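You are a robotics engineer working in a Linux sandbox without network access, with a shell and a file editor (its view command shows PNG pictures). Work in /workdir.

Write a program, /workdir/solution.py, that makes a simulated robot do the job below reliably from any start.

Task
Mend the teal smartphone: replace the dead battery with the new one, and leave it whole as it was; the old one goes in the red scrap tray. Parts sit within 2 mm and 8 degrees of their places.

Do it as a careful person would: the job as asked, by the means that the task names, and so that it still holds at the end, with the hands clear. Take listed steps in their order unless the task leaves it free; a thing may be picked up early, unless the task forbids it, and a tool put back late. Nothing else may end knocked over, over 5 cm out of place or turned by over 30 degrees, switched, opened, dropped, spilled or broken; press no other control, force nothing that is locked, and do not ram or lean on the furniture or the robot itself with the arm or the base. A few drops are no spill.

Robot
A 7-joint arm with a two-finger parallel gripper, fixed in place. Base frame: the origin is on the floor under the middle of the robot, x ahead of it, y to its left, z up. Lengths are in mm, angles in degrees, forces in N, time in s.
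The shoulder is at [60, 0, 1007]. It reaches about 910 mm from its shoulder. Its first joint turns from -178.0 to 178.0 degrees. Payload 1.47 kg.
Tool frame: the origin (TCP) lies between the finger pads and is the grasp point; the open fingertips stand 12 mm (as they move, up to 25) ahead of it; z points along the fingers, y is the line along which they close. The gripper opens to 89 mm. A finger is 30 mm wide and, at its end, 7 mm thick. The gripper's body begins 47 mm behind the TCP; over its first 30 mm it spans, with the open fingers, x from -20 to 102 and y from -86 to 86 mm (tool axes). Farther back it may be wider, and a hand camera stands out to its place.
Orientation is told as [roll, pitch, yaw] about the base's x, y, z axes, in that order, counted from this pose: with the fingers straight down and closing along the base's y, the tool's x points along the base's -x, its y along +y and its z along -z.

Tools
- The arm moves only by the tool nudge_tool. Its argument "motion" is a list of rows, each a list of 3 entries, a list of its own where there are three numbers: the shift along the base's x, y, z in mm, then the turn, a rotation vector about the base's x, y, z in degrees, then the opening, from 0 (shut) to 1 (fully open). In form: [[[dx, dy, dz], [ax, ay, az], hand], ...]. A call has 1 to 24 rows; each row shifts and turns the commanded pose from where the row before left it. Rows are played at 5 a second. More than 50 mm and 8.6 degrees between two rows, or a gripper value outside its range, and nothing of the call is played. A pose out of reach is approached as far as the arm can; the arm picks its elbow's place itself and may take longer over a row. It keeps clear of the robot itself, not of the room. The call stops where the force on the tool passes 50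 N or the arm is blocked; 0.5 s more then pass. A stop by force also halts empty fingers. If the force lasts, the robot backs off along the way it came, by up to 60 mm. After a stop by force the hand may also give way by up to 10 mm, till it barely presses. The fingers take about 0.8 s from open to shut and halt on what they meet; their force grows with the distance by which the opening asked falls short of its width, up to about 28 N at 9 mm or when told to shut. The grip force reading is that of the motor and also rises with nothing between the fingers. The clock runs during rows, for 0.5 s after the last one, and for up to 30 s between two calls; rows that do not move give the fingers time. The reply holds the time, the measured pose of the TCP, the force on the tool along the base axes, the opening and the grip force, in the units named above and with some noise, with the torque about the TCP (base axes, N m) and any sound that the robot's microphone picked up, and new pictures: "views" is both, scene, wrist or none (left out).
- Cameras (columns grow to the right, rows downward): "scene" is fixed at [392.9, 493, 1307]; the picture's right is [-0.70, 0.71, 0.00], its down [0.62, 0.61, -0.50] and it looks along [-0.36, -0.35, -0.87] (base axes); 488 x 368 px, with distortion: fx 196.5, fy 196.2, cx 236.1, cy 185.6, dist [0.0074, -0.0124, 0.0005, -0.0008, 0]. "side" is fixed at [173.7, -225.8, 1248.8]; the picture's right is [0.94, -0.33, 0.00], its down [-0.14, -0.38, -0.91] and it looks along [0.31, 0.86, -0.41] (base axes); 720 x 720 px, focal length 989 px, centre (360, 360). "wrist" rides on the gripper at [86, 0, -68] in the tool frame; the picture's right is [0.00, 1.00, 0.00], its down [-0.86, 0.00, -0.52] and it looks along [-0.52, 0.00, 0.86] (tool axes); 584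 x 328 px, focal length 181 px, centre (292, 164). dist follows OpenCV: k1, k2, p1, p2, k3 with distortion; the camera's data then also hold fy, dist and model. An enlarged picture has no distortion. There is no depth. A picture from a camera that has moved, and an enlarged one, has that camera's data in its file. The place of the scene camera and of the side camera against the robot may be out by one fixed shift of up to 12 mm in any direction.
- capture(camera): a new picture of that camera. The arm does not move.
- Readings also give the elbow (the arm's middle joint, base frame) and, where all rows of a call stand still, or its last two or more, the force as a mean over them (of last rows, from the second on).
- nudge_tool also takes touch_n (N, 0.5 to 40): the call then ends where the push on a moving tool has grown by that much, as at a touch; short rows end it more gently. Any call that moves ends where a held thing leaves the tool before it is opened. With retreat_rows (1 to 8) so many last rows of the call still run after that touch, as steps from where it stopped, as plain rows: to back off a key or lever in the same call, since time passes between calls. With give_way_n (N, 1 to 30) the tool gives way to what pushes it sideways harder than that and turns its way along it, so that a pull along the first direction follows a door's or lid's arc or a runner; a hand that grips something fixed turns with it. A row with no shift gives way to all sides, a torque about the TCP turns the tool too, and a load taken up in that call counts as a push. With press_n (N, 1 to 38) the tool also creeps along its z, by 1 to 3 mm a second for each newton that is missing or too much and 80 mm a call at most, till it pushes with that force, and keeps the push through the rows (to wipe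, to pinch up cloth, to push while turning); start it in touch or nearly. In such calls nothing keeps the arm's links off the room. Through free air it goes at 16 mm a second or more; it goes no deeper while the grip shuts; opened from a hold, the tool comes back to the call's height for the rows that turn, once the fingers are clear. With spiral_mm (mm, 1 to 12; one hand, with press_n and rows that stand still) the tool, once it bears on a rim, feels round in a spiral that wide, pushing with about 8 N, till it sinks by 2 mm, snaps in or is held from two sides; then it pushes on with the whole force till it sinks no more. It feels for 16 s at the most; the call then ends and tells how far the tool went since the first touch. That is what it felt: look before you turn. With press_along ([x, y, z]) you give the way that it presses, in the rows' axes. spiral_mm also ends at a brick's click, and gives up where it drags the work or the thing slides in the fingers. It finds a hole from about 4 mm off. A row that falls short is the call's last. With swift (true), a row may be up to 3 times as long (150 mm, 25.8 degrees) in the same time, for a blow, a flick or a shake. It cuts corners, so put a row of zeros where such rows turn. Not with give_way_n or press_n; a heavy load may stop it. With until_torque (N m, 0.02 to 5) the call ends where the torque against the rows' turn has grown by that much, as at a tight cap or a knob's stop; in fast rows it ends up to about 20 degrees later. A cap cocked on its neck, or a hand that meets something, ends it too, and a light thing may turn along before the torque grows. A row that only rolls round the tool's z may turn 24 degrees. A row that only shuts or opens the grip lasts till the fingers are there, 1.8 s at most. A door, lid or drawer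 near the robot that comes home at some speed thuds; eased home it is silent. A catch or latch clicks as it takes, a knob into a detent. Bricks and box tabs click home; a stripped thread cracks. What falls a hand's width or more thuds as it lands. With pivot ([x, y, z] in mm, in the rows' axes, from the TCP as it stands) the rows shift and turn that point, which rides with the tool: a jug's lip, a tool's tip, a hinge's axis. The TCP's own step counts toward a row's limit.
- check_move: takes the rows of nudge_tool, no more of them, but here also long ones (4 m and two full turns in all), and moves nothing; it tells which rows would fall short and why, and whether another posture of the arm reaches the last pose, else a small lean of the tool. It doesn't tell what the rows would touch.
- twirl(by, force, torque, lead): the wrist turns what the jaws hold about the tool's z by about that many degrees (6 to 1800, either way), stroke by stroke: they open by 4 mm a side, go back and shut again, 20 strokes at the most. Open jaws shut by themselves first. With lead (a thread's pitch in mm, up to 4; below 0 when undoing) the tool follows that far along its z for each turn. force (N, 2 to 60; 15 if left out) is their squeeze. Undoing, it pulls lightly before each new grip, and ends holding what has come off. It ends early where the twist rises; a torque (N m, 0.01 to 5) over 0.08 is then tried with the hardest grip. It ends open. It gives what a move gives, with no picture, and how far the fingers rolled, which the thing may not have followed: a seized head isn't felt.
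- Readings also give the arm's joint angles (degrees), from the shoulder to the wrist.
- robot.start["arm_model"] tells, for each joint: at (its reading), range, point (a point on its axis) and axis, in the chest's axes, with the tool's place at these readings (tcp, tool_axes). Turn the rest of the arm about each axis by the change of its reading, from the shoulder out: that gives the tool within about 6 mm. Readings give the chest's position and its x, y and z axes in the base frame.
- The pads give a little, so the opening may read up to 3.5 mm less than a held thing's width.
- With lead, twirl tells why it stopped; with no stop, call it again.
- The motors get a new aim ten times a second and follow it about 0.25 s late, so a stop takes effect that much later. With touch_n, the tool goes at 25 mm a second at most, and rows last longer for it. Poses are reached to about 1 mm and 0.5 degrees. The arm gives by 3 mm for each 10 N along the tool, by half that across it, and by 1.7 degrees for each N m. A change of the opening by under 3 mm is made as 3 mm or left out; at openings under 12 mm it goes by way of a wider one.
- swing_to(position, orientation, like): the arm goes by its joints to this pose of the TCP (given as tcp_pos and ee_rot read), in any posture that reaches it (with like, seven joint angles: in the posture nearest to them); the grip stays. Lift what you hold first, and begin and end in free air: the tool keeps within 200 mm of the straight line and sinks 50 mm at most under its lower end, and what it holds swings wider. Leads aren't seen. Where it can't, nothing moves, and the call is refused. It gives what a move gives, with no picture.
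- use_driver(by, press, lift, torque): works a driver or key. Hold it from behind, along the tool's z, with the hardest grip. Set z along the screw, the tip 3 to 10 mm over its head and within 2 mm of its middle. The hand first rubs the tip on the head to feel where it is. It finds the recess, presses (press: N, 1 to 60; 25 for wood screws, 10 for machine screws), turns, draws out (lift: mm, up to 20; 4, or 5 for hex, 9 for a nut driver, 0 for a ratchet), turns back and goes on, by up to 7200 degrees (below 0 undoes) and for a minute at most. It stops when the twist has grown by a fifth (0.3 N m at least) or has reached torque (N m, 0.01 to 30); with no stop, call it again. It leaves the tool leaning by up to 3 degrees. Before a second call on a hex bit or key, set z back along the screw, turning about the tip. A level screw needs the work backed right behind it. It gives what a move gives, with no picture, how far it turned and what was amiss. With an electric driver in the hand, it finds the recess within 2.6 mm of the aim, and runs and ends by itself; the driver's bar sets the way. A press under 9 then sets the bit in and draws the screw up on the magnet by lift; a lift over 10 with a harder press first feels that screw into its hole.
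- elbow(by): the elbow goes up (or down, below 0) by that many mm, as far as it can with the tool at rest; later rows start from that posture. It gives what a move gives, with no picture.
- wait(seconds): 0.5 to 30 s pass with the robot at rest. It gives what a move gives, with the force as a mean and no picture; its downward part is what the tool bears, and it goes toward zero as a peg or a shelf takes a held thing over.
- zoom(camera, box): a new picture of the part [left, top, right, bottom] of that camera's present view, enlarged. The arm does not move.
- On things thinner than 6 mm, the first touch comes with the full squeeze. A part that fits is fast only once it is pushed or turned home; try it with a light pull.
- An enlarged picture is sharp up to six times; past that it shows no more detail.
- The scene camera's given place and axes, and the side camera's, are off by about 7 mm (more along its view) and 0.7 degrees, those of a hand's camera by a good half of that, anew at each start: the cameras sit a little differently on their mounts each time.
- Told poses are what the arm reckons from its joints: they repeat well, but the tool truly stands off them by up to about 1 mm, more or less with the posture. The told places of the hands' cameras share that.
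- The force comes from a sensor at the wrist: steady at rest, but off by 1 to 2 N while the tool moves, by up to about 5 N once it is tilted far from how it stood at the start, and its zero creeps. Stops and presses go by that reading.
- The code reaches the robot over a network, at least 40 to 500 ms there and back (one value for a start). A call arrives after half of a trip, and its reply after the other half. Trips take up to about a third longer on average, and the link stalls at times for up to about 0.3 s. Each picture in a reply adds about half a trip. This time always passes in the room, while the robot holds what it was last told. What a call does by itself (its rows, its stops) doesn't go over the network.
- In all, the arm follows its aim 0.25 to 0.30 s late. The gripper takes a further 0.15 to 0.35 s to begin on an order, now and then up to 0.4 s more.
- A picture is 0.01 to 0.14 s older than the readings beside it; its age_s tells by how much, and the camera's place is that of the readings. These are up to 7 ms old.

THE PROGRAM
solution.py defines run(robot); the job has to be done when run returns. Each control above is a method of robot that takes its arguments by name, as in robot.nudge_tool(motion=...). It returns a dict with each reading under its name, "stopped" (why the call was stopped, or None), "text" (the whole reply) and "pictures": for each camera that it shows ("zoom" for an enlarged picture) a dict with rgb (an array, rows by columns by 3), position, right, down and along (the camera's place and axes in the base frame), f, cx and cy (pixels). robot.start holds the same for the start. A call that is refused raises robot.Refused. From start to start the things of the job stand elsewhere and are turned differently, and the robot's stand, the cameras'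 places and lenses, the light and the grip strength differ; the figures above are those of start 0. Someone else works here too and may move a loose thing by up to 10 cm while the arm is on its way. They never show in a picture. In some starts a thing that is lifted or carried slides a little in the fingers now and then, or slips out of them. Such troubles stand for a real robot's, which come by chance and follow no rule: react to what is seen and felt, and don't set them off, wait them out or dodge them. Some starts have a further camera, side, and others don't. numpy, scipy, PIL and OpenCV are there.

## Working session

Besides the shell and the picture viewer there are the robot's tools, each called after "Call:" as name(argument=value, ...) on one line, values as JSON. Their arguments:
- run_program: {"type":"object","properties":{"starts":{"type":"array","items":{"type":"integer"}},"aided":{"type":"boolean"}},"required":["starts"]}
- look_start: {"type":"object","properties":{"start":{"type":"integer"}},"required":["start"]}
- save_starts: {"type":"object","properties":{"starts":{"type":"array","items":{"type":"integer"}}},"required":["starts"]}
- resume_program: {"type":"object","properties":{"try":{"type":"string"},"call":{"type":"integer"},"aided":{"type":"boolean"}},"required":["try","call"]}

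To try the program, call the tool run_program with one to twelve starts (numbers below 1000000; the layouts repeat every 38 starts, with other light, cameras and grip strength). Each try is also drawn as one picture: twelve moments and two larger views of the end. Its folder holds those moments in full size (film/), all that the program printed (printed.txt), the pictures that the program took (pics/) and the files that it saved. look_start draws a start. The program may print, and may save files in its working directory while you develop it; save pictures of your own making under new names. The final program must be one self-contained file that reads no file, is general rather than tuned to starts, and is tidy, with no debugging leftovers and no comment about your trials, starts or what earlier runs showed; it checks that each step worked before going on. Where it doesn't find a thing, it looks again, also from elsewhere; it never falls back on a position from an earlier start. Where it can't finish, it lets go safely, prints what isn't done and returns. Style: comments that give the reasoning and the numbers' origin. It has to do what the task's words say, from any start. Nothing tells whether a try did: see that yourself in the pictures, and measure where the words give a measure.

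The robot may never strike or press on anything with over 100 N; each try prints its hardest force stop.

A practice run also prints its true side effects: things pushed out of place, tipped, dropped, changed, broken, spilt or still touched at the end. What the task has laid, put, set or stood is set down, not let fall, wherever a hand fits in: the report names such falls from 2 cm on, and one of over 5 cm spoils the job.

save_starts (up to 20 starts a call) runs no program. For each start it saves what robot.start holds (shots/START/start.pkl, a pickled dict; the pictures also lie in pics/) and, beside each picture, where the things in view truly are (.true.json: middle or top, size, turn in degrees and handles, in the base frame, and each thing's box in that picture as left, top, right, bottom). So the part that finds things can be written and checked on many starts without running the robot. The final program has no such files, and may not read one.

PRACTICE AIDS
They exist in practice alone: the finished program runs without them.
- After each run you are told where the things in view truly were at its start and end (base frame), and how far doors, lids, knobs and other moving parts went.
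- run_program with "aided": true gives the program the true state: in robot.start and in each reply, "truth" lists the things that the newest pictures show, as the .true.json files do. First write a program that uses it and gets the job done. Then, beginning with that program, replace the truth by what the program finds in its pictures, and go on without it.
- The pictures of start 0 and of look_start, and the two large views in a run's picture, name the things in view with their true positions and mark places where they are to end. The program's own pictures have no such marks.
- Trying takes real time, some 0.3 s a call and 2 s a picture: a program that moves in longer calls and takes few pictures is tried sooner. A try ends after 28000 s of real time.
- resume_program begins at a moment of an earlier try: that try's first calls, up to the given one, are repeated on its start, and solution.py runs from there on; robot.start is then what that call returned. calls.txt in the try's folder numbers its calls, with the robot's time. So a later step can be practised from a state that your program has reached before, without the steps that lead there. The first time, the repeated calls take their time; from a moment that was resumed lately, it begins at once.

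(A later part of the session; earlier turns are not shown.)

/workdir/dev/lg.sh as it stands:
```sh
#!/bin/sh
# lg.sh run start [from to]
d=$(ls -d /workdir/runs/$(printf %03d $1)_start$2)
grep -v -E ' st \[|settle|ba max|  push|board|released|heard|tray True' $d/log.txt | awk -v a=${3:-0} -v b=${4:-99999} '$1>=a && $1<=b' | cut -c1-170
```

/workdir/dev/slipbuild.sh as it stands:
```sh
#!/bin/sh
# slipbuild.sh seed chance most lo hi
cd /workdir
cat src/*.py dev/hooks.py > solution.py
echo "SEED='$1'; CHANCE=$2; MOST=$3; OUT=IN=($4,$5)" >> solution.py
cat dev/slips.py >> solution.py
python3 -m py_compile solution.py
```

```bash
cd /workdir && cat dev/hooks.py dev/slips.py dev/ed.py
```

```text
# ===================== development hooks =====================
import functools, sys, time, pickle
np.set_printoptions(precision=2, suppress=True, linewidth=200)
_LOG=[]; _J={}; _BRIEF=[]
_print=print
def _log(*a):
    j=_J.get('job'); t=getattr(j.arm,'t',0) if j else 0
    _LOG.append(f"{t:6.0f} #{_J.get('calls',0):<4}"+' '.join(str(x) for x in a))
def print(*a):
    _log('>>',*a)
    if not str(a[0]).startswith('Done'): _BRIEF.append(' '.join(map(str,a)))
def _rel(T):
    j=_J['job']
    if T is None: return None
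    return numbers(T) if j.phone is None else numbers(inv(j.phone)@T)
def _tr(p):
    t=_J.get('truth',{}).get({'cover':'smartphone cover'}.get(p.name,p.name)); j=_J['job']
    return '' if not t else f"T{apply(inv(j.phone),t['centre']).round().astype(int).tolist()} y{wrap(t['yaw']-45):.0f} t{t.get('tilt',0)}"
class _Proxy:
    def __init__(s,r): s._r=r; s.start=r.start; s.Refused=r.Refused
    def __getattr__(s,n):
        f=getattr(s._r,n)
        def g(**k):
            r=f(**k); _J['calls']=_J.get('calls',0)+1
            if 't' in r: _J['job'].arm.t=r['t']
            if 'elbow' in r: _J.setdefault('joints',[]).append(f"{_J['calls']} {n} {r['tcp_pos']} {r['ee_rot']} {r['joint angles']} {r['elbow']}")
            if r.get('heard'): _log('heard',r['heard'])
            if r.get('stopped') and 'as was asked' not in str(r['stopped']): _log('STOP',r['stopped'])
            if 'out of reach' in r.get('text',''): _log('REACH',[l for l in r['text'].split('\n') if 'out of reach' in l][0][:300],r['joint angles'],r['tcp_pos'],r['ee_rot'])
            if r.get('truth'):
                t=r['truth']; t=t.get('things',t) if isinstance(t,dict) else t
                for x in t: _J.setdefault('truth',{})[x['name']]=x
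            return r
        return g
def _wrap(cls,name,after):
    f=getattr(cls,name)
    @functools.wraps(f)
    def g(self,*a,**k):
        r=f(self,*a,**k); after(self,r,*a,**k); return r
    setattr(cls,name,g)
_fit=fit
def fit(view,edges,guess,spread,reach=4.0):
    T,q=_fit(view,edges,guess,spread,reach); _J.setdefault('q',[]).append(round(float(q),2)); return T,q
def _q():
    q=_J.get('q',[]); _J['q']=[]; return q if len(q)<4 else (q[0],max(q),len(q),q[-1])
_VIEWS=[]
def _keep(arm,v,*a): _VIEWS.append((_J['calls'],arm.hand.copy(),v.pose.copy(),arm.gains.copy()))
_wrap(Arm,'close_view',_keep); _wrap(Arm,'wide_view',_keep)
_wrap(Job,'spot_phone',lambda j,r:_log('spot',None if r is None else numbers(r),_q()))
_wrap(Job,'find_phone',lambda j,r:_log('gains',j.arm.gains))
_wrap(Job,'calibrate',lambda j,r:_log('calib',numbers(j.phone),'cam',numbers(inv(pose((0,86,68),(148.85,0,0)))@j.arm.camera),_q()))
_wrap(Job,'touch',lambda j,r,T,d:_log('touch',round(r-T[2,3],2),'F',j.arm.force-j.arm.tare))
_wrap(Job,'sight',lambda j,r,p,g:_log('sight',p.name,*(['none at',_rel(g)[:3].round()] if r is None else [_rel(r[0]).round(1),'q%.2f m%.2f'%(r[1],j.merit(p,r)),'DOWN'*(r.look is not p)]),'n',len(_J.pop('q',[])),_tr(p)))
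_wrap(Job,'measure',lambda j,r,p,l,g:_log('measure',p.name,_rel(r[0]).round(1),'q%.2f'%r[1],'n',len(_J.pop('q',[])),_tr(p)))
_wrap(Job,'see_tray',lambda j,r,*a:(r or _q()) and r and _log('tray',r,_rel(j.tray),_q()))
_wrap(Job,'free_spot',lambda j,r,p,*a:_log('spot for',p.name,_rel(r)))
_wrap(Job,'see_grip',lambda j,r,p:_log('grip',p.name,numbers(j.hold.hand@j.grip),_q(),j.arm.gap))
_wrap(Job,'take',lambda j,r,p:_log('picked',p.name,numbers(j.hold.hand@j.grip),j.arm.gap))
_wrap(Job,'choose_hold',lambda j,r,p:r.cost and _log('HOLD',p.name,'turn',r.turn,numbers(spin(-r.turn)@r.hand)[[1,3]].round(),'cost %.1f'%r.cost,'slope %.0f'%slope_of(j.places[p]@r.hand)))
_wrap(Job,'see_board',lambda j,r:_log('board',_rel(r),_q()))
_wrap(Job,'release',lambda j,r:_log('released'))
_wrap(Arm,'settle',lambda a,r,g,t:_log('  settle',numbers(inv(g)@a.hand),'F',a.force))
_play=Arm.play
def _p(self,steps,**o):
    r=_play(self,steps,**o)
    if sys._getframe(1).f_code.co_name=='push':
        j=_J['job']; _log('    push',_rel(self.hand@j.grip if self.held else self.hand)[[0,1,2,5]],'F',(self.force-self.tare)@j.phone[:3,:3])
    if sys._getframe(1).f_code.co_name=='settle' and _J.get('verbose'):
        _log('    st',numbers(inv(sys._getframe(1).f_locals['goal'])@self.hand))
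    return r
Arm.play=_p
_J['verbose']=False
_ls=least_squares
def least_squares(f,x,**k):
    r=_ls(f,x,**k); _log('ba max',abs(r.fun).max().round(1),'rms',r.fun.std().round(2),r.fun.round(1) if _J.get('verbose') else ''); return r
_init=Job.__init__
def _i(self,robot): _J['job']=self; _init(self,robot)
Job.__init__=_i
_run=run
def run(robot):
    t0=time.process_time()
    try: _run(_Proxy(robot))
    finally:
        open('log.txt','w').write('\n'.join(_LOG)+'\n'); open('joints.txt','w').write('\n'.join(_J['joints'])+'\n'); pickle.dump(_VIEWS,open('views.pkl','wb'))
        _print(' | '.join(b.split('): ')[-1] for b,c in zip(_BRIEF,['']+_BRIEF) if b!=c and not(c.startswith('[drop') and 'slipped' in b))[:900],'cpu %.0f'%(time.process_time()-t0))

# ===== practice only: let go of parts on the way, to exercise the recovery =====
import random
_S={'left':None,'n':0,'hit':set()}
_take=Job.take
def _t(self,part):
    _S['left']=None; _take(self,part)
    rng=_S.setdefault('rng',random.Random(str(self.robot.start['joint angles'])+SEED))
    seated=np.linalg.norm((self.places[part]-self.seat(part))[:3,3])<5
    key=(part.name,_J['step'])
    if key not in _S['hit'] and _S['n']<MOST:
        _S['hit'].add(key)
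        if rng.random()<CHANCE: _S['left']=rng.uniform(*(OUT if seated else IN))*(1.9 if part is COVER else 1); _S['way']='out' if seated else 'in'
Job.take=_t
_persist=Job.persist
def _ps(self,what,*a): _J['step']=what; return _persist(self,what,*a)
Job.persist=_ps
_play2=Arm.play
def _p2(self,steps,**o):
    if not(self.held and _S['left'] is not None and not o): return _play2(self,steps,**o) if sys._getframe(1).f_code.co_name!='push' else _pushlog(self,steps,**o)
    j=_J['job']; at=(self.hand@j.grip)[:3,3].copy(); seat=j.seat(self.held)[:2,3]
    for k,(d,w) in enumerate(steps):
        for f in np.linspace(.1,1,10):
            r=np.linalg.norm((at+f*np.array(d))[:2]-seat)
            if (r>_S['left'] if _S['way']=='out' else r<_S['left']):
                _S['left']=None; _S['n']+=1; part=self.held
                _play2(self,list(steps[:k])+[(f*np.array(d),f*np.array(w))])
                _log('DROP',part.name,_S['way'],_rel(self.hand@j.grip).round()); _BRIEF.append(f'[drop {part.name[:7]} {_S["way"]} {r:.0f}]')
                j.robot.nudge_tool(motion=[[[0,0,0],[0,0,0],min(1,(self.width+8)/FULL_GAP)]]*3)
                return _play2(self,[STILL]*3)
        at+=d
    return _play2(self,steps,**o)
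def _pushlog(self,steps,**o):
    r=_play2(self,steps,**o); j=_J['job']; _log('    push',_rel(self.hand@j.grip if self.held else self.hand)[[0,1,2,5]],'F',(self.force-self.tare)@j.phone[:3,:3]); return r
Arm.play=_p2
def edit(p):
    global s,path
    path='/workdir/'+p; s=open(path).read()
def rep(a,b):
    global s
    assert s.count(a)==1,(s.count(a),a)
    s=s.replace(a,b); open(path,'w').write(s)
def between(a,b,new):
    global s
    i=s.index(a); j=s.index(b,i) if b else len(s)
    s=s[:i]+new+s[j:]; open(path,'w').write(s)
```

```bash
cd /workdir && sh dev/slipbuild.sh c 0.6 5 22 75 && echo ok
```

```text
ok
```

Call:
run_program(starts=[1,17,18,2,0,3], aided=true)

```text
start 1: the program ran to its end; ended at 853 s after 605 calls; force stops 0; side effects: none; picture: runs/034_start1/film.png
truly, at the start (base frame, mm): new battery middle [348.0, 428.0, 754.0], turned 60.0 degrees; smartphone cover middle [353.0, 580.0, 775.0], turned 45.0 degrees; red scrap tray top [228.0, 550.0, 744.0], turned -42.0 degrees; door lever middle [-271.0, 538.0, 1021.0], turned to -0.0 degrees (shut 0.0, open 40.0); scrap tray middle [228.0, 550.0, 752.0], turned -42.0 degrees
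truly, at the end (base frame, mm): new battery middle [357.0, 576.0, 773.0], turned 45.0 degrees; smartphone cover middle [353.0, 580.0, 775.0], turned 45.0 degrees; dead battery middle [228.0, 549.0, 746.0], turned -42.0 degrees; red scrap tray top [228.0, 550.0, 744.0], turned -42.0 degrees; scrap tray middle [228.0, 550.0, 752.0], turned -42.0 degrees; battery rest middle [354.0, 425.0, 746.0], turned 60.0 degrees; smartphone leaflet middle [228.0, 833.0, 873.0], turned 49.0 degrees; polishing cloth middle [582.0, 831.0, 758.0], its own corners [[637.0, 819.0, 741.0], [625.0, 898.0, 751.0], [454.0, 826.0, 741.0], [596.0, 770.0, 741.0]], 24% lying open
truly, parts that move: door lever turns from 0 (shut) to 40 (open) degrees: -0 at the start, -0 to -0 on the way, -0 at the end
[drop coil pl out 28] | it slipped out of the fingers | [drop connect in 40] | [drop coil pl in 50] cpu 91

start 17: the program ran to its end; ended at 691 s after 505 calls; force stops 0; side effects: none; picture: runs/034_start17/film.png
truly, at the start (base frame, mm): new battery middle [303.0, 425.0, 754.0], turned 32.0 degrees; smartphone cover middle [283.0, 580.0, 775.0], turned 45.0 degrees; red scrap tray top [131.0, 513.0, 744.0], turned 45.0 degrees; door lever middle [-342.0, 538.0, 1021.0], turned to -0.0 degrees (shut 0.0, open 40.0); scrap tray middle [131.0, 513.0, 752.0], turned 45.0 degrees; smartphone leaflet middle [88.0, 710.0, 873.0], turned 45.0 degrees
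truly, at the end (base frame, mm): new battery middle [287.0, 576.0, 773.0], turned 45.0 degrees; smartphone cover middle [283.0, 580.0, 775.0], turned 45.0 degrees; dead battery middle [132.0, 514.0, 746.0], turned -45.0 degrees; red scrap tray top [131.0, 513.0, 744.0], turned 45.0 degrees; battery rest middle [306.0, 420.0, 746.0], turned 32.0 degrees; scrap tray middle [131.0, 513.0, 752.0], turned 45.0 degrees; smartphone leaflet middle [88.0, 710.0, 873.0], turned 45.0 degrees; polishing cloth middle [511.0, 831.0, 758.0], its own corners [[567.0, 819.0, 741.0], [554.0, 898.0, 751.0], [384.0, 826.0, 741.0], [526.0, 770.0, 741.0]], 24% lying open
truly, parts that move: door lever turns from 0 (shut) to 40 (open) degrees: -0 at the start, -0 to -0 on the way, -0 at the end
[drop cover out 119] | it slipped out of the fingers | [drop connect out 25] | [drop connect in 62] | [drop cover in 96] cpu 65

start 18: the program ran to its end; ended at 662 s after 478 calls; force stops 0; side effects: none; picture: runs/034_start18/film.png
truly, at the start (base frame, mm): new battery middle [422.0, 427.0, 754.0], turned 14.0 degrees; smartphone cover middle [424.0, 580.0, 775.0], turned 45.0 degrees; red scrap tray top [272.0, 513.0, 744.0], turned 45.0 degrees; scrap tray middle [272.0, 513.0, 752.0], turned 45.0 degrees; battery rest middle [424.0, 420.0, 746.0], turned 14.0 degrees
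truly, at the end (base frame, mm): new battery middle [428.0, 576.0, 773.0], turned 45.0 degrees; smartphone cover middle [424.0, 580.0, 775.0], turned 45.0 degrees; dead battery middle [274.0, 514.0, 746.0], turned -45.0 degrees; red scrap tray top [272.0, 513.0, 744.0], turned 45.0 degrees; battery rest middle [424.0, 420.0, 746.0], turned 14.0 degrees; scrap tray middle [272.0, 513.0, 752.0], turned 45.0 degrees; smartphone leaflet middle [311.0, 842.0, 873.0], turned 49.0 degrees; polishing cloth middle [652.0, 831.0, 758.0], its own corners [[708.0, 819.0, 741.0], [695.0, 898.0, 751.0], [525.0, 826.0, 741.0], [667.0, 770.0, 741.0]], 24% lying open
[drop coil pl out 27] | [drop coil pl in 33] | [drop cover in 123] cpu 47

start 2: the program ran to its end; ended at 1111 s after 721 calls; force stops 0; side effects: none; picture: runs/034_start2/film.png
truly, at the start (base frame, mm): new battery middle [277.0, 384.0, 754.0], turned 78.0 degrees; smartphone cover middle [318.0, 545.0, 775.0], turned 45.0 degrees; red scrap tray top [166.0, 477.0, 744.0], turned 45.0 degrees; door lever middle [-307.0, 502.0, 1021.0], turned to -0.0 degrees (shut 0.0, open 40.0); scrap tray middle [166.0, 477.0, 752.0], turned 45.0 degrees; door middle [-511.0, 298.0, 999.0], turned to 0.0 degrees (shut 0.0, open 100.0)
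truly, at the end (base frame, mm): new battery middle [322.0, 541.0, 773.0], turned 45.0 degrees; smartphone cover middle [318.0, 545.0, 775.0], turned 45.0 degrees; dead battery middle [167.0, 478.0, 746.0], turned -45.0 degrees; red scrap tray top [166.0, 477.0, 744.0], turned 45.0 degrees; scrap tray middle [166.0, 477.0, 752.0], turned 45.0 degrees; battery rest middle [284.0, 383.0, 746.0], turned 78.0 degrees; smartphone leaflet middle [175.0, 771.0, 873.0], turned 41.0 degrees; polishing cloth middle [546.0, 795.0, 758.0], its own corners [[602.0, 783.0, 741.0], [589.0, 862.0, 751.0], [419.0, 791.0, 741.0], [561.0, 734.0, 741.0]], 24% lying open
truly, parts that move: door lever turns from 0 (shut) to 40 (open) degrees: -0 at the start, -0 to -0 on the way, -0 at the end; door turns from 0 (shut) to 100 (open) degrees: 0 at the start, 0 to 0 on the way, 0 at the end
[drop cover out 79] | [drop dead ba out 67] | [drop connect in 45] | [drop coil pl in 67] | the fingers do not get down beside it cpu 163

start 0: the program ran to its end; ended at 863 s after 548 calls; force stops 0; side effects: none; picture: runs/034_start0/film.png
truly, at the start (base frame, mm): new battery middle [343.0, 417.0, 754.0], turned 56.0 degrees; smartphone cover middle [424.0, 580.0, 775.0], turned 45.0 degrees; red scrap tray top [272.0, 513.0, 744.0], turned 45.0 degrees; battery rest middle [348.0, 414.0, 746.0], turned 56.0 degrees; scrap tray middle [272.0, 513.0, 752.0], turned 45.0 degrees
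truly, at the end (base frame, mm): new battery middle [428.0, 576.0, 773.0], turned 45.0 degrees; smartphone cover middle [424.0, 580.0, 775.0], turned 45.0 degrees; dead battery middle [274.0, 514.0, 746.0], turned -45.0 degrees; red scrap tray top [272.0, 513.0, 744.0], turned 45.0 degrees; scrap tray middle [272.0, 513.0, 752.0], turned 45.0 degrees; battery rest middle [348.0, 414.0, 746.0], turned 56.0 degrees; smartphone leaflet middle [247.0, 794.0, 873.0], turned 46.0 degrees; polishing cloth middle [652.0, 831.0, 758.0], its own corners [[708.0, 819.0, 741.0], [695.0, 898.0, 751.0], [525.0, 826.0, 741.0], [667.0, 770.0, 741.0]], 24% lying open
[drop cover out 142] | [drop coil pl out 74] | [drop connect out 55] | [drop new bat in 56] | [drop connect in 58] cpu 74

start 3: the program ran to its end; ended at 960 s after 649 calls; force stops 0; side effects: none; picture: runs/034_start3/film.png
truly, at the start (base frame, mm): new battery middle [334.0, 414.0, 754.0], turned 34.0 degrees; smartphone cover middle [424.0, 580.0, 775.0], turned 45.0 degrees; red scrap tray top [272.0, 513.0, 744.0], turned 45.0 degrees; battery rest middle [337.0, 408.0, 746.0], turned 34.0 degrees
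truly, at the end (base frame, mm): new battery middle [428.0, 576.0, 773.0], turned 45.0 degrees; smartphone cover middle [424.0, 580.0, 775.0], turned 45.0 degrees; dead battery middle [279.0, 519.0, 746.0], turned -45.0 degrees; red scrap tray top [272.0, 513.0, 744.0], turned 45.0 degrees; scrap tray middle [272.0, 513.0, 752.0], turned 45.0 degrees; battery rest middle [337.0, 408.0, 746.0], turned 34.0 degrees; smartphone leaflet middle [286.0, 830.0, 873.0], turned 43.0 degrees; polishing cloth middle [652.0, 831.0, 758.0], its own corners [[708.0, 819.0, 741.0], [695.0, 898.0, 751.0], [525.0, 826.0, 741.0], [667.0, 770.0, 741.0]], 24% lying open
[drop connect out 51] | [drop dead ba out 66] | [drop new bat in 31] | the fingers did not close on it | it slipped out of the fingers | [drop connect in 24] | [drop coil pl in 64] cpu 122
```

```bash
cd /workdir && sh dev/slipbuild.sh d 0.6 5 15 80 && echo ok
```

```text
ok
```

Call:
run_program(starts=[42,44,45,47,48,49,50,19], aided=true)

```text
start 42: the program ran to its end; ended at 802 s after 562 calls; force stops 0; side effects: none; picture: runs/035_start42/film.png
truly, at the start (base frame, mm): new battery middle [370.0, 330.0, 754.0], turned 76.0 degrees; smartphone cover middle [424.0, 509.0, 775.0], turned 45.0 degrees; red scrap tray top [272.0, 442.0, 744.0], turned 45.0 degrees; scrap tray middle [272.0, 442.0, 752.0], turned 45.0 degrees; door lever middle [-200.0, 467.0, 1021.0], turned to -0.0 degrees (shut 0.0, open 40.0); smartphone leaflet middle [239.0, 681.0, 873.0], turned 40.0 degrees; battery rest middle [376.0, 328.0, 746.0], turned 76.0 degrees
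truly, at the end (base frame, mm): new battery middle [428.0, 505.0, 773.0], turned 45.0 degrees; smartphone cover middle [424.0, 509.0, 775.0], turned 45.0 degrees; dead battery middle [273.0, 443.0, 746.0], turned -45.0 degrees; red scrap tray top [272.0, 442.0, 744.0], turned 45.0 degrees; scrap tray middle [272.0, 442.0, 752.0], turned 45.0 degrees; battery rest middle [376.0, 328.0, 746.0], turned 76.0 degrees; smartphone leaflet middle [239.0, 681.0, 873.0], turned 40.0 degrees; polishing cloth middle [652.0, 760.0, 758.0], its own corners [[708.0, 748.0, 741.0], [695.0, 827.0, 751.0], [525.0, 755.0, 741.0], [667.0, 699.0, 741.0]], 24% lying open
truly, parts that move: door lever turns from 0 (shut) to 40 (open) degrees: -0 at the start, -0 to -0 on the way, -0 at the end
[drop cover out 121] | [drop coil pl out 30] | [drop coil pl in 15] | [drop cover in 108] cpu 99

start 44: the program ran to its end; ended at 725 s after 536 calls; force stops 0; side effects: none; picture: runs/035_start44/film.png
truly, at the start (base frame, mm): new battery middle [277.0, 387.0, 754.0], turned 62.0 degrees; smartphone cover middle [283.0, 580.0, 775.0], turned 45.0 degrees; red scrap tray top [131.0, 513.0, 744.0], turned 45.0 degrees; door lever middle [-342.0, 538.0, 1021.0], turned to -0.0 degrees (shut 0.0, open 40.0); scrap tray middle [131.0, 513.0, 752.0], turned 45.0 degrees; door middle [-546.0, 334.0, 999.0], turned to 0.0 degrees (shut 0.0, open 100.0)
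truly, at the end (base frame, mm): new battery middle [287.0, 576.0, 773.0], turned 45.0 degrees; smartphone cover middle [283.0, 580.0, 775.0], turned 45.0 degrees; dead battery middle [136.0, 518.0, 746.0], turned -45.0 degrees; red scrap tray top [131.0, 513.0, 744.0], turned 45.0 degrees; scrap tray middle [131.0, 513.0, 752.0], turned 45.0 degrees; battery rest middle [283.0, 384.0, 746.0], turned 62.0 degrees; smartphone leaflet middle [81.0, 741.0, 873.0], turned 44.0 degrees; polishing cloth middle [511.0, 831.0, 758.0], its own corners [[567.0, 819.0, 741.0], [554.0, 898.0, 751.0], [384.0, 826.0, 741.0], [526.0, 770.0, 741.0]], 24% lying open
truly, parts that move: door lever turns from 0 (shut) to 40 (open) degrees: -0 at the start, -0 to -0 on the way, -0 at the end; door turns from 0 (shut) to 100 (open) degrees: 0 at the start, 0 to 0 on the way, 0 at the end
[drop cover out 93] | [drop dead ba out 68] | [drop coil pl in 67] cpu 63

start 45: the program ran to its end; ended at 812 s after 553 calls; force stops 0; side effects: none; picture: runs/035_start45/film.png
truly, at the start (base frame, mm): new battery middle [382.0, 293.0, 754.0], turned 46.0 degrees; smartphone cover middle [460.0, 474.0, 775.0], turned 45.0 degrees; red scrap tray top [308.0, 407.0, 744.0], turned 45.0 degrees; scrap tray middle [308.0, 407.0, 752.0], turned 45.0 degrees; battery rest middle [387.0, 289.0, 746.0], turned 46.0 degrees; smartphone leaflet middle [242.0, 629.0, 873.0], turned 49.0 degrees
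truly, at the end (base frame, mm): new battery middle [463.0, 470.0, 773.0], turned 45.0 degrees; smartphone cover middle [460.0, 474.0, 775.0], turned 45.0 degrees; dead battery middle [306.0, 405.0, 746.0], turned -46.0 degrees; red scrap tray top [304.0, 404.0, 744.0], turned 44.0 degrees; scrap tray middle [304.0, 404.0, 752.0], turned 44.0 degrees; battery rest middle [387.0, 289.0, 746.0], turned 46.0 degrees; smartphone leaflet middle [242.0, 629.0, 873.0], turned 49.0 degrees; polishing cloth middle [688.0, 725.0, 758.0], its own corners [[743.0, 713.0, 741.0], [731.0, 792.0, 751.0], [561.0, 720.0, 741.0], [702.0, 664.0, 741.0]], 24% lying open
[drop cover out 72] | [drop connect out 59] | [drop new bat in 54] | the fingers did not close on it | [drop connect in 58] cpu 84

start 47: the program ran to its end; ended at 1069 s after 644 calls; force stops 0; side effects: none; picture: runs/035_start47/film.png
truly, at the start (base frame, mm): new battery middle [288.0, 306.0, 754.0], turned 47.0 degrees; smartphone cover middle [353.0, 509.0, 775.0], turned 45.0 degrees; red scrap tray top [201.0, 442.0, 744.0], turned 45.0 degrees; scrap tray middle [201.0, 442.0, 752.0], turned 45.0 degrees; smartphone leaflet middle [177.0, 683.0, 873.0], turned 46.0 degrees; battery rest middle [293.0, 301.0, 746.0], turned 47.0 degrees
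truly, at the end (base frame, mm): new battery middle [357.0, 506.0, 773.0], turned 45.0 degrees; smartphone cover middle [353.0, 509.0, 775.0], turned 45.0 degrees; dead battery middle [202.0, 443.0, 746.0], turned -45.0 degrees; red scrap tray top [201.0, 442.0, 744.0], turned 45.0 degrees; scrap tray middle [201.0, 442.0, 752.0], turned 45.0 degrees; smartphone leaflet middle [177.0, 683.0, 873.0], turned 46.0 degrees; battery rest middle [293.0, 301.0, 746.0], turned 47.0 degrees; polishing cloth middle [582.0, 760.0, 758.0], its own corners [[637.0, 748.0, 741.0], [625.0, 827.0, 751.0], [454.0, 755.0, 741.0], [596.0, 699.0, 741.0]], 24% lying open
[drop coil pl out 42] | it does not lie flat on the mat | [drop connect out 42] | [drop dead ba out 66] | [drop new bat in 21] | [drop connect in 50] cpu 108

start 48: the program ran to its end; ended at 952 s after 640 calls; force stops 0; side effects: none; picture: runs/035_start48/film.png
truly, at the start (base frame, mm): new battery middle [349.0, 447.0, 754.0], turned 34.0 degrees; smartphone cover middle [389.0, 615.0, 775.0], turned 45.0 degrees; red scrap tray top [261.0, 566.0, 744.0], turned -150.0 degrees; door lever middle [-236.0, 573.0, 1021.0], turned to -0.0 degrees (shut 0.0, open 40.0); scrap tray middle [261.0, 566.0, 752.0], turned -150.0 degrees; smartphone leaflet middle [170.0, 776.0, 873.0], turned 45.0 degrees; battery rest middle [353.0, 441.0, 746.0], turned 34.0 degrees
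truly, at the end (base frame, mm): new battery middle [393.0, 612.0, 773.0], turned 45.0 degrees; smartphone cover middle [389.0, 615.0, 775.0], turned 45.0 degrees; dead battery middle [263.0, 568.0, 746.0], turned -61.0 degrees; red scrap tray top [260.0, 567.0, 744.0], turned -150.0 degrees; scrap tray middle [260.0, 567.0, 752.0], turned -150.0 degrees; battery rest middle [353.0, 441.0, 746.0], turned 34.0 degrees; smartphone leaflet middle [170.0, 776.0, 873.0], turned 45.0 degrees; polishing cloth middle [617.0, 866.0, 758.0], its own corners [[673.0, 854.0, 741.0], [660.0, 933.0, 751.0], [490.0, 861.0, 741.0], [632.0, 805.0, 741.0]], 24% lying open
truly, parts that move: door lever turns from 0 (shut) to 40 (open) degrees: -0 at the start, -0 to -0 on the way, -0 at the end
[drop coil pl out 28] | [drop new bat in 64] | [drop coil pl in 71] | it cannot be got into the usual hold cpu 61

start 49: the program ran to its end; ended at 2845 s after 1190 calls; force stops 0; side effects: none; picture: runs/035_start49/film.png
truly, at the start (base frame, mm): new battery middle [335.0, 300.0, 754.0], turned 45.0 degrees; smartphone cover middle [353.0, 438.0, 775.0], turned 45.0 degrees; red scrap tray top [201.0, 371.0, 744.0], turned 45.0 degrees; smartphone leaflet middle [152.0, 578.0, 873.0], turned 49.0 degrees; scrap tray middle [201.0, 371.0, 752.0], turned 45.0 degrees; door lever middle [-271.0, 396.0, 1021.0], turned to -0.0 degrees (shut 0.0, open 40.0); battery rest middle [339.0, 295.0, 746.0], turned 45.0 degrees
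truly, at the end (base frame, mm): new battery middle [335.0, 300.0, 754.0], turned 45.0 degrees; coil plate middle [296.0, 207.0, 743.0], turned -38.0 degrees; connector bracket middle [303.0, 443.0, 765.0], turned 8.0 degrees; smartphone cover middle [498.0, 447.0, 744.0], turned 45.0 degrees; dead battery middle [357.0, 434.0, 773.0], turned 45.0 degrees; red scrap tray top [201.0, 371.0, 744.0], turned 45.0 degrees; scrap tray middle [201.0, 371.0, 752.0], turned 45.0 degrees; battery rest middle [339.0, 295.0, 746.0], turned 45.0 degrees; smartphone leaflet middle [171.0, 596.0, 873.0], turned 49.0 degrees
truly, parts that move: door lever turns from 0 (shut) to 40 (open) degrees: -0 at the start, -0 to -0 on the way, -0 at the end
[drop cover out 110] | [drop coil pl out 51] | the place is not free | it slipped out of the fingers | it is not to be seen | the arm does not reach that far | Not done: take out the connector bracket; put the dead battery in the scrap tray; fit the new battery; refit the connector bracket; refit the coil plate; refit the cover cpu 720

start 50: the program ran to its end; ended at 1211 s after 718 calls; force stops 0; side effects: none; picture: runs/035_start50/film.png
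truly, at the start (base frame, mm): new battery middle [392.0, 358.0, 754.0], turned 23.0 degrees; smartphone cover middle [424.0, 509.0, 775.0], turned 45.0 degrees; red scrap tray top [272.0, 442.0, 744.0], turned 45.0 degrees; scrap tray middle [272.0, 442.0, 752.0], turned 45.0 degrees; door lever middle [-200.0, 467.0, 1021.0], turned to -0.0 degrees (shut 0.0, open 40.0); smartphone leaflet middle [222.0, 690.0, 873.0], turned 49.0 degrees; battery rest middle [394.0, 352.0, 746.0], turned 23.0 degrees
truly, at the end (base frame, mm): new battery middle [428.0, 506.0, 773.0], turned 45.0 degrees; smartphone cover middle [424.0, 509.0, 775.0], turned 45.0 degrees; dead battery middle [273.0, 442.0, 746.0], turned -45.0 degrees; red scrap tray top [272.0, 442.0, 744.0], turned 45.0 degrees; battery rest middle [394.0, 352.0, 746.0], turned 23.0 degrees; scrap tray middle [272.0, 442.0, 752.0], turned 45.0 degrees; smartphone leaflet middle [222.0, 690.0, 873.0], turned 49.0 degrees; polishing cloth middle [652.0, 760.0, 758.0], its own corners [[708.0, 748.0, 741.0], [695.0, 827.0, 751.0], [525.0, 755.0, 741.0], [667.0, 699.0, 741.0]], 24% lying open
truly, parts that move: door lever turns from 0 (shut) to 40 (open) degrees: -0 at the start, -0 to -0 on the way, -0 at the end
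[drop cover out 77] | [drop coil pl out 61] | the fingers did not close on it | [drop connect out 53] | [drop dead ba out 73] | [drop new bat in 77] cpu 110

start 19: the program ran to its end; ended at 789 s after 571 calls; force stops 0; side effects: none; picture: runs/035_start19/film.png
truly, at the start (base frame, mm): new battery middle [212.0, 306.0, 754.0], turned 66.0 degrees; smartphone cover middle [283.0, 509.0, 775.0], turned 45.0 degrees; red scrap tray top [131.0, 442.0, 744.0], turned 45.0 degrees; scrap tray middle [131.0, 442.0, 752.0], turned 45.0 degrees; battery rest middle [218.0, 304.0, 746.0], turned 66.0 degrees; smartphone leaflet middle [152.0, 738.0, 873.0], turned 45.0 degrees
truly, at the end (base frame, mm): new battery middle [287.0, 506.0, 773.0], turned 45.0 degrees; smartphone cover middle [283.0, 509.0, 775.0], turned 45.0 degrees; dead battery middle [132.0, 443.0, 746.0], turned -45.0 degrees; red scrap tray top [131.0, 442.0, 744.0], turned 45.0 degrees; scrap tray middle [131.0, 442.0, 752.0], turned 45.0 degrees; smartphone leaflet middle [152.0, 738.0, 873.0], turned 45.0 degrees; battery rest middle [218.0, 304.0, 746.0], turned 66.0 degrees; polishing cloth middle [511.0, 760.0, 758.0], its own corners [[567.0, 748.0, 741.0], [554.0, 827.0, 751.0], [384.0, 755.0, 741.0], [526.0, 699.0, 741.0]], 24% lying open
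[drop cover out 96] | [drop coil pl out 69] | [drop new bat in 51] | [drop coil pl in 71] cpu 65
```

```bash
cd /workdir && sh dev/lg.sh 35 49 | cut -c1-150 | head -90; cat dev/mapv.py dev/crop.py; ls runs/035_start49 runs/035_start49/pics | head -30
```

```text
     1 #3   spot [353.04 437.41 783.25   0.     0.    44.75] (0.85, 0.85, 12, 0.01)
     8 #6   gains [1.37 1.45 1.47]
     8 #6   >> Done: find the phone
    33 #22  touch -4.21 F [-0.21  0.2   0.53]
    33 #22  calib [353.22 439.   779.04   0.     0.    44.73] cam [ 1.06 -1.94  3.96  0.32 -0.1   0.21] (1.0, 1.0, 45, 0.91)
    33 #22  >> Done: calibrate the hand camera
    46 #33  measure cover [-0.   0.1  0.1 -0.  -0.   0. ] q0.90 n 2 T[-1, -1, -4] y0 t0
    62 #45  picked cover [ 0.53 -0.1  -0.46 -0.03 -0.11 -0.15] 59.3
    62 #45  spot for cover [112. -96. -31.   0.   0.   0.]
    66 #47  DROP cover out [  -1. -110.   13.    0.   -0.    0.]
    70 #49  >> Setback (take off the cover): it slipped out of the fingers
    88 #61  sight cover [  -0.3 -105.   -13.3   16.9   -0.3   -0.1] q0.96 m0.91  n 267 T[0, -104, -17] y0 t17
    95 #63  measure cover [  -0.1 -104.7  -13.2   17.    -0.3   -0.2] q1.00 n 2 T[0, -104, -17] y0 t17
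   108 #70  picked cover [ 0.66 -0.25 -0.09  0.17  0.06  0.08] 58.7
   108 #70  spot for cover [108. -96. -31.   0.   0.   0.]
   111 #73  grip cover [ 0.42 -0.   -0.14  0.11  0.31 -0.19] [1.0] 58.7
   126 #82  measure cover [108.6 -95.6 -31.   -0.   -0.   -0.2] q0.97 n 2 T[108, -96, -35] y0 t0
   126 #82  >> Done: take off the cover
   136 #91  measure coil plate [ -0.2 -12.   -1.9   0.    0.   -0. ] q0.76 n 2 T[0, -13, -5] y0 t0
   153 #103 picked coil plate [-0.49 -0.18 -0.34  0.03  0.01 -0.11] 48.1
   153 #103 spot for coil plate [108.  12. -33.   0.   0.   0.]
   157 #106 DROP coil plate out [50. -0. 11. -0.  0.  0.]
   161 #108 >> Setback (take out the coil plate): it slipped out of the fingers
   186 #126 sight coil plate [  59.5  -18.   -29.8  -12.7   -3.2 -149.5] q0.68 m0.62  n 204 T[59, -18, -32] y30 t10
   194 #128 measure coil plate [ 59.5 -17.7 -29.8  -2.4   9.5  30.3] q0.80 n 2 T[59, -18, -32] y30 t10
   194 #129 HOLD coil plate turn 90 [ -2. -30.] cost 4.5 slope 20
   222 #143 picked coil plate [ 0.07 -1.   -3.45 -0.25  0.25 -0.37] 50.0
   222 #143 spot for coil plate [128.  28. -33.   0.   0.  45.]
   223 #144 STOP stopped in row 3: the held thing left the tool; the commanded pose is now the measured one
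   223 #144 >> Setback (take out the coil plate): it slipped out of the fingers
   253 #159 sight coil plate [ 59.8  -3.4 -29.6  -2.9  10.2  34.9] q0.86 m0.81  n 205 T[60, -3, -32] y35 t10
   263 #161 measure coil plate [ 60.3  -3.1 -29.6  -2.9  10.1  34.8] q0.87 n 2 T[60, -3, -32] y35 t10
   263 #162 HOLD coil plate turn 90 [-27. -15.] cost 4.8 slope 5
   287 #173 picked coil plate [-0.06 -0.06  0.06  0.14  0.07  0.25] 50.0
   287 #173 spot for coil plate [140.  28. -33.   0.   0.  45.]
   294 #177 >> Setback (take out the coil plate): the place is not free
   294 #177 spot for coil plate [-204.  -48.  -33.    0.    0.  -15.]
   313 #185 >> Setback (take out the coil plate): the place is not free
   313 #185 spot for coil plate [-204. -132.  -33.    0.    0.  -90.]
   319 #188 STOP stopped in row 11: the held thing left the tool; the commanded pose is now the measured one
   319 #188 >> Setback (take out the coil plate): it slipped out of the fingers
   341 #200 sight coil plate [-203.8 -124.5  -33.9   -0.1   -0.1   96.8] q0.96 m0.96  n 270 T[-204, -125, -36] y-83 t0
   350 #202 measure coil plate [-203.6 -124.7  -33.1    0.1   -0.1  -83.2] q1.00 n 2 T[-204, -125, -36] y-83 t0
   350 #203 >> Done: take out the coil plate
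   361 #211 measure connector bracket [-2.  24.6 -1.8  0.  -0.  -1.1] q0.29 n 2 T[-33, 38, -14] y-37 t56
   365 #214 sight connector bracket none at [ 0. 27. -2.] n 72 T[-33, 38, -14] y-37 t56
   398 #227 sight connector bracket [-273.7   42.9   -5.3    0.    -0.    90.4] q0.30 m0.37  n 322 T[-33, 38, -14] y-37 t56
   429 #239 sight connector bracket [-279.4   50.3   -3.     0.     0.    90.1] q0.45 m0.45  n 301 T[-33, 38, -14] y-37 t56
   468 #252 sight connector bracket [-275.2  -35.9   -0.9   -0.     0.    89.7] q0.33 m0.38  n 317 T[-33, 38, -14] y-37 t56
   485 #259 sight connector bracket none at [ 13.  60. -34.] n 72 T[-33, 38, -14] y-37 t56
   516 #271 sight connector bracket [-275.2   56.2    2.7    0.    -0.    90.1] q0.28 m0.36  n 307 T[-33, 38, -14] y-37 t56
   552 #286 sight connector bracket [-273.8   33.4   -5.8    0.    -0.    90.5] q0.30 m0.37  n 318 T[-33, 38, -14] y-37 t56
   577 #295 sight connector bracket [-274.6   40.8   -1.     0.    -0.    90. ] q0.28 m0.36  n 246 T[-33, 38, -14] y-37 t56
   605 #304 sight connector bracket [-275.   -32.6   -0.3    0.    -0.    90. ] q0.32 m0.38  n 171 T[-33, 38, -14] y-37 t56
   659 #326 sight connector bracket [-275.1  -33.8   -6.8   -0.     0.    89.8] q0.32 m0.38  n 329 T[-33, 38, -14] y-37 t56
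   703 #346 sight connector bracket [-286.6    2.7   -0.1   -0.    -0.    90.1] q0.42 m0.43  n 346 T[-33, 38, -14] y-37 t56
   703 #346 >> Setback (take out the connector bracket): it is not to be seen
   719 #355 measure connector bracket [-1.8 24.6 -1.8  0.  -0.  -1.2] q0.29 n 2 T[-33, 38, -14] y-37 t56
   723 #358 sight connector bracket none at [ 0. 27. -2.] n 72 T[-33, 38, -14] y-37 t56
   763 #372 sight connector bracket [-277.6  -47.    -9.9    0.5    1.5   90. ] q0.40 m0.37  n 309 T[-33, 38, -14] y-37 t56
   811 #390 sight connector bracket [-275.5  -53.3    1.5   -0.     0.    89.9] q0.32 m0.38  n 312 T[-33, 38, -14] y-37 t56
   860 #407 sight connector bracket [-275.9    2.3    3.1   -0.     0.    89.9] q0.30 m0.37  n 311 T[-33, 38, -14] y-37 t56
   878 #414 sight connector bracket none at [204.  46.  -2.] n 72 T[-33, 38, -14] y-37 t56
   915 #430 sight connector bracket [-272.3   28.5   -5.2    0.    -0.    90.5] q0.32 m0.38  n 324 T[-33, 38, -14] y-37 t56
   931 #436 sight connector bracket none at [-255.   98.  -18.] n 144 T[-33, 38, -14] y-37 t56
   949 #444 sight connector bracket none at [ 25.  68. -34.] n 144 T[-33, 38, -14] y-37 t56
   992 #459 sight connector bracket [-283.7  -32.9   -2.3    0.     0.    89.9] q0.37 m0.40  n 339 T[-33, 38, -14] y-37 t56
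  1039 #479 sight connector bracket [-281.8   -2.4   -4.6   -0.    -0.    90. ] q0.33 m0.38  n 330 T[-33, 38, -14] y-37 t56
  1064 #488 sight connector bracket none at [-236.   86.   -2.] n 216 T[-33, 38, -14] y-37 t56
  1064 #488 >> Setback (take out the connector bracket): it is not to be seen
  1082 #499 measure connector bracket [-1.9 24.4 -1.8  0.  -0.  -1. ] q0.29 n 2 T[-33, 38, -14] y-37 t56
  1086 #502 sight connector bracket none at [ 0. 27. -2.] n 72 T[-33, 38, -14] y-37 t56
  1126 #516 sight connector bracket [-275.1  -16.5   -5.1   -0.    -0.    89.8] q0.32 m0.38  n 325 T[-33, 38, -14] y-37 t56
  1169 #532 sight connector bracket [-275.1   67.5    2.7   -0.    -0.    90. ] q0.29 m0.36  n 319 T[-33, 38, -14] y-37 t56
  1202 #544 sight connector bracket [-273.3   43.2   -4.7    0.    -0.    90.1] q0.32 m0.38  n 323 T[-33, 38, -14] y-37 t56
  1211 #547 sight connector bracket none at [223.  54. -18.] n 72 T[-33, 38, -14] y-37 t56
  1222 #552 sight connector bracket none at [ 13.  60. -34.] n 72 T[-33, 38, -14] y-37 t56
  1247 #561 sight connector bracket [-281.1  121.7   -8.6   -2.6   -2.    89.8] q0.32 m0.33  n 218 T[-33, 38, -14] y-37 t56
  1275 #573 sight connector bracket [-282.3  122.3   -9.8   -3.5   -5.    90.2] q0.32 m0.33  n 219 T[-33, 38, -14] y-37 t56
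  1310 #585 sight connector bracket [-274.9  -23.9   -0.1    0.    -0.    90.1] q0.32 m0.38  n 251 T[-33, 38, -14] y-37 t56
  1351 #602 sight connector bracket [-286.8    7.8    0.6    0.    -0.    90.3] q0.36 m0.40  n 332 T[-33, 38, -14] y-37 t56
  1400 #620 sight connector bracket [-274.2   35.3   -3.4   -0.    -0.    90. ] q0.33 m0.38  n 324 T[-33, 38, -14] y-37 t56
  1429 #632 sight connector bracket [-272.   -11.5   -1.9    0.    -0.    90.2] q0.32 m0.38  n 329 T[-33, 38, -14] y-37 t56
  1429 #632 >> Setback (take out the connector bracket): it is not to be seen
  1454 #647 measure connector bracket [-1.9 24.6 -1.8  0.  -0.  -1. ] q0.29 n 2 T[-33, 38, -14] y-37 t56
  1458 #650 sight connector bracket none at [ 0. 27. -2.] n 72 T[-33, 38, -14] y-37 t56
  1495 #663 sight connector bracket [-282.6   11.8   -1.     0.     0.    89.9] q0.33 m0.38  n 327 T[-33, 38, -14] y-37 t56
  1536 #676 sight connector bracket [-275.3  -35.     3.3    0.     0.    90. ] q0.33 m0.38  n 323 T[-33, 38, -14] y-37 t56
  1584 #696 sight connector bracket [-281.6   10.6   -4.1   -0.    -0.    89.9] q0.32 m0.38  n 313 T[-33, 38, -14] y-37 t56
  1615 #706 sight connector bracket [-276.5  -11.2    4.7   -0.    -0.    90. ] q0.29 m0.36  n 240 T[-33, 38, -14] y-37 t56
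exec(open('/workdir/dev/off.py').read())
def topview(v,ph,R=300):
    P=grid(at_height(ph,ph[2,3]-39),R,1); rgb,seen=v.sample(P)
    im=(np.clip(rgb,0,255)*seen[...,None]).astype(np.uint8)
    d=np.linalg.norm(P[...,:2]-(60,0),axis=-1); im[abs(d-700)<.7]=(255,255,0)
    for k in range(0,2*R+1,50): im[k,::4]=255; im[::4,k]=255
    return im[::-1]
if __name__=='__main__':
    ims=[]
    for a in sys.argv[1:]:
        r,s,n=map(int,a.split(','))
        V=views(r,s); ks=[k for k in V if k<=n and V[k].focal<250][-1]
        ims.append(topview(V[ks],phone(r,s))); print(a,ks)
    save(ims)
exec(open('/workdir/dev/off.py').read())
# crop.py half r,s,n,u,v,z ...
half=float(sys.argv[1]); ims=[]
for a in sys.argv[2:]:
    r,s,n,u,v,z=map(float,a.split(',')); r,s,n=int(r),int(s),int(n)
    V=views(r,s) if (r,s) not in _V else _V[r,s]; _V[r,s]=V; k=max(k for k in V if k<=n); w=V[k]
    P=apply(phone(r,s),[(u,v,z)]); q=project(w,P)[0]; sc=w.focal/np.linalg.norm(P[0]-w.eye)
    f=200/(half*sc); M=np.array([[f,0,200-f*q[0]],[0,f,200-f*q[1]]])
    im=cv2.warpAffine(np.clip(w.rgb,0,255).astype(np.uint8),M,(400,400),flags=cv2.INTER_CUBIC); cv2.putText(im,f'{r}/{s}/{k}',(4,14),0,.5,(255,255,0)); ims.append(im)
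save(ims,3)
runs/035_start49:
calls.txt
film
film.png
joints.txt
log.txt
pics
printed.txt
solution.py
views.pkl

runs/035_start49/pics:
000_scene.json
000_scene.png
000_side.json
000_side.png
000_wrist.json
000_wrist.png
002_wrist.json
002_wrist.png
003_zoom.json
003_zoom.png
007_wrist.json
007_wrist.png
009_zoom.json
009_zoom.png
012_zoom.json
012_zoom.png
014_zoom.json
014_zoom.png
```

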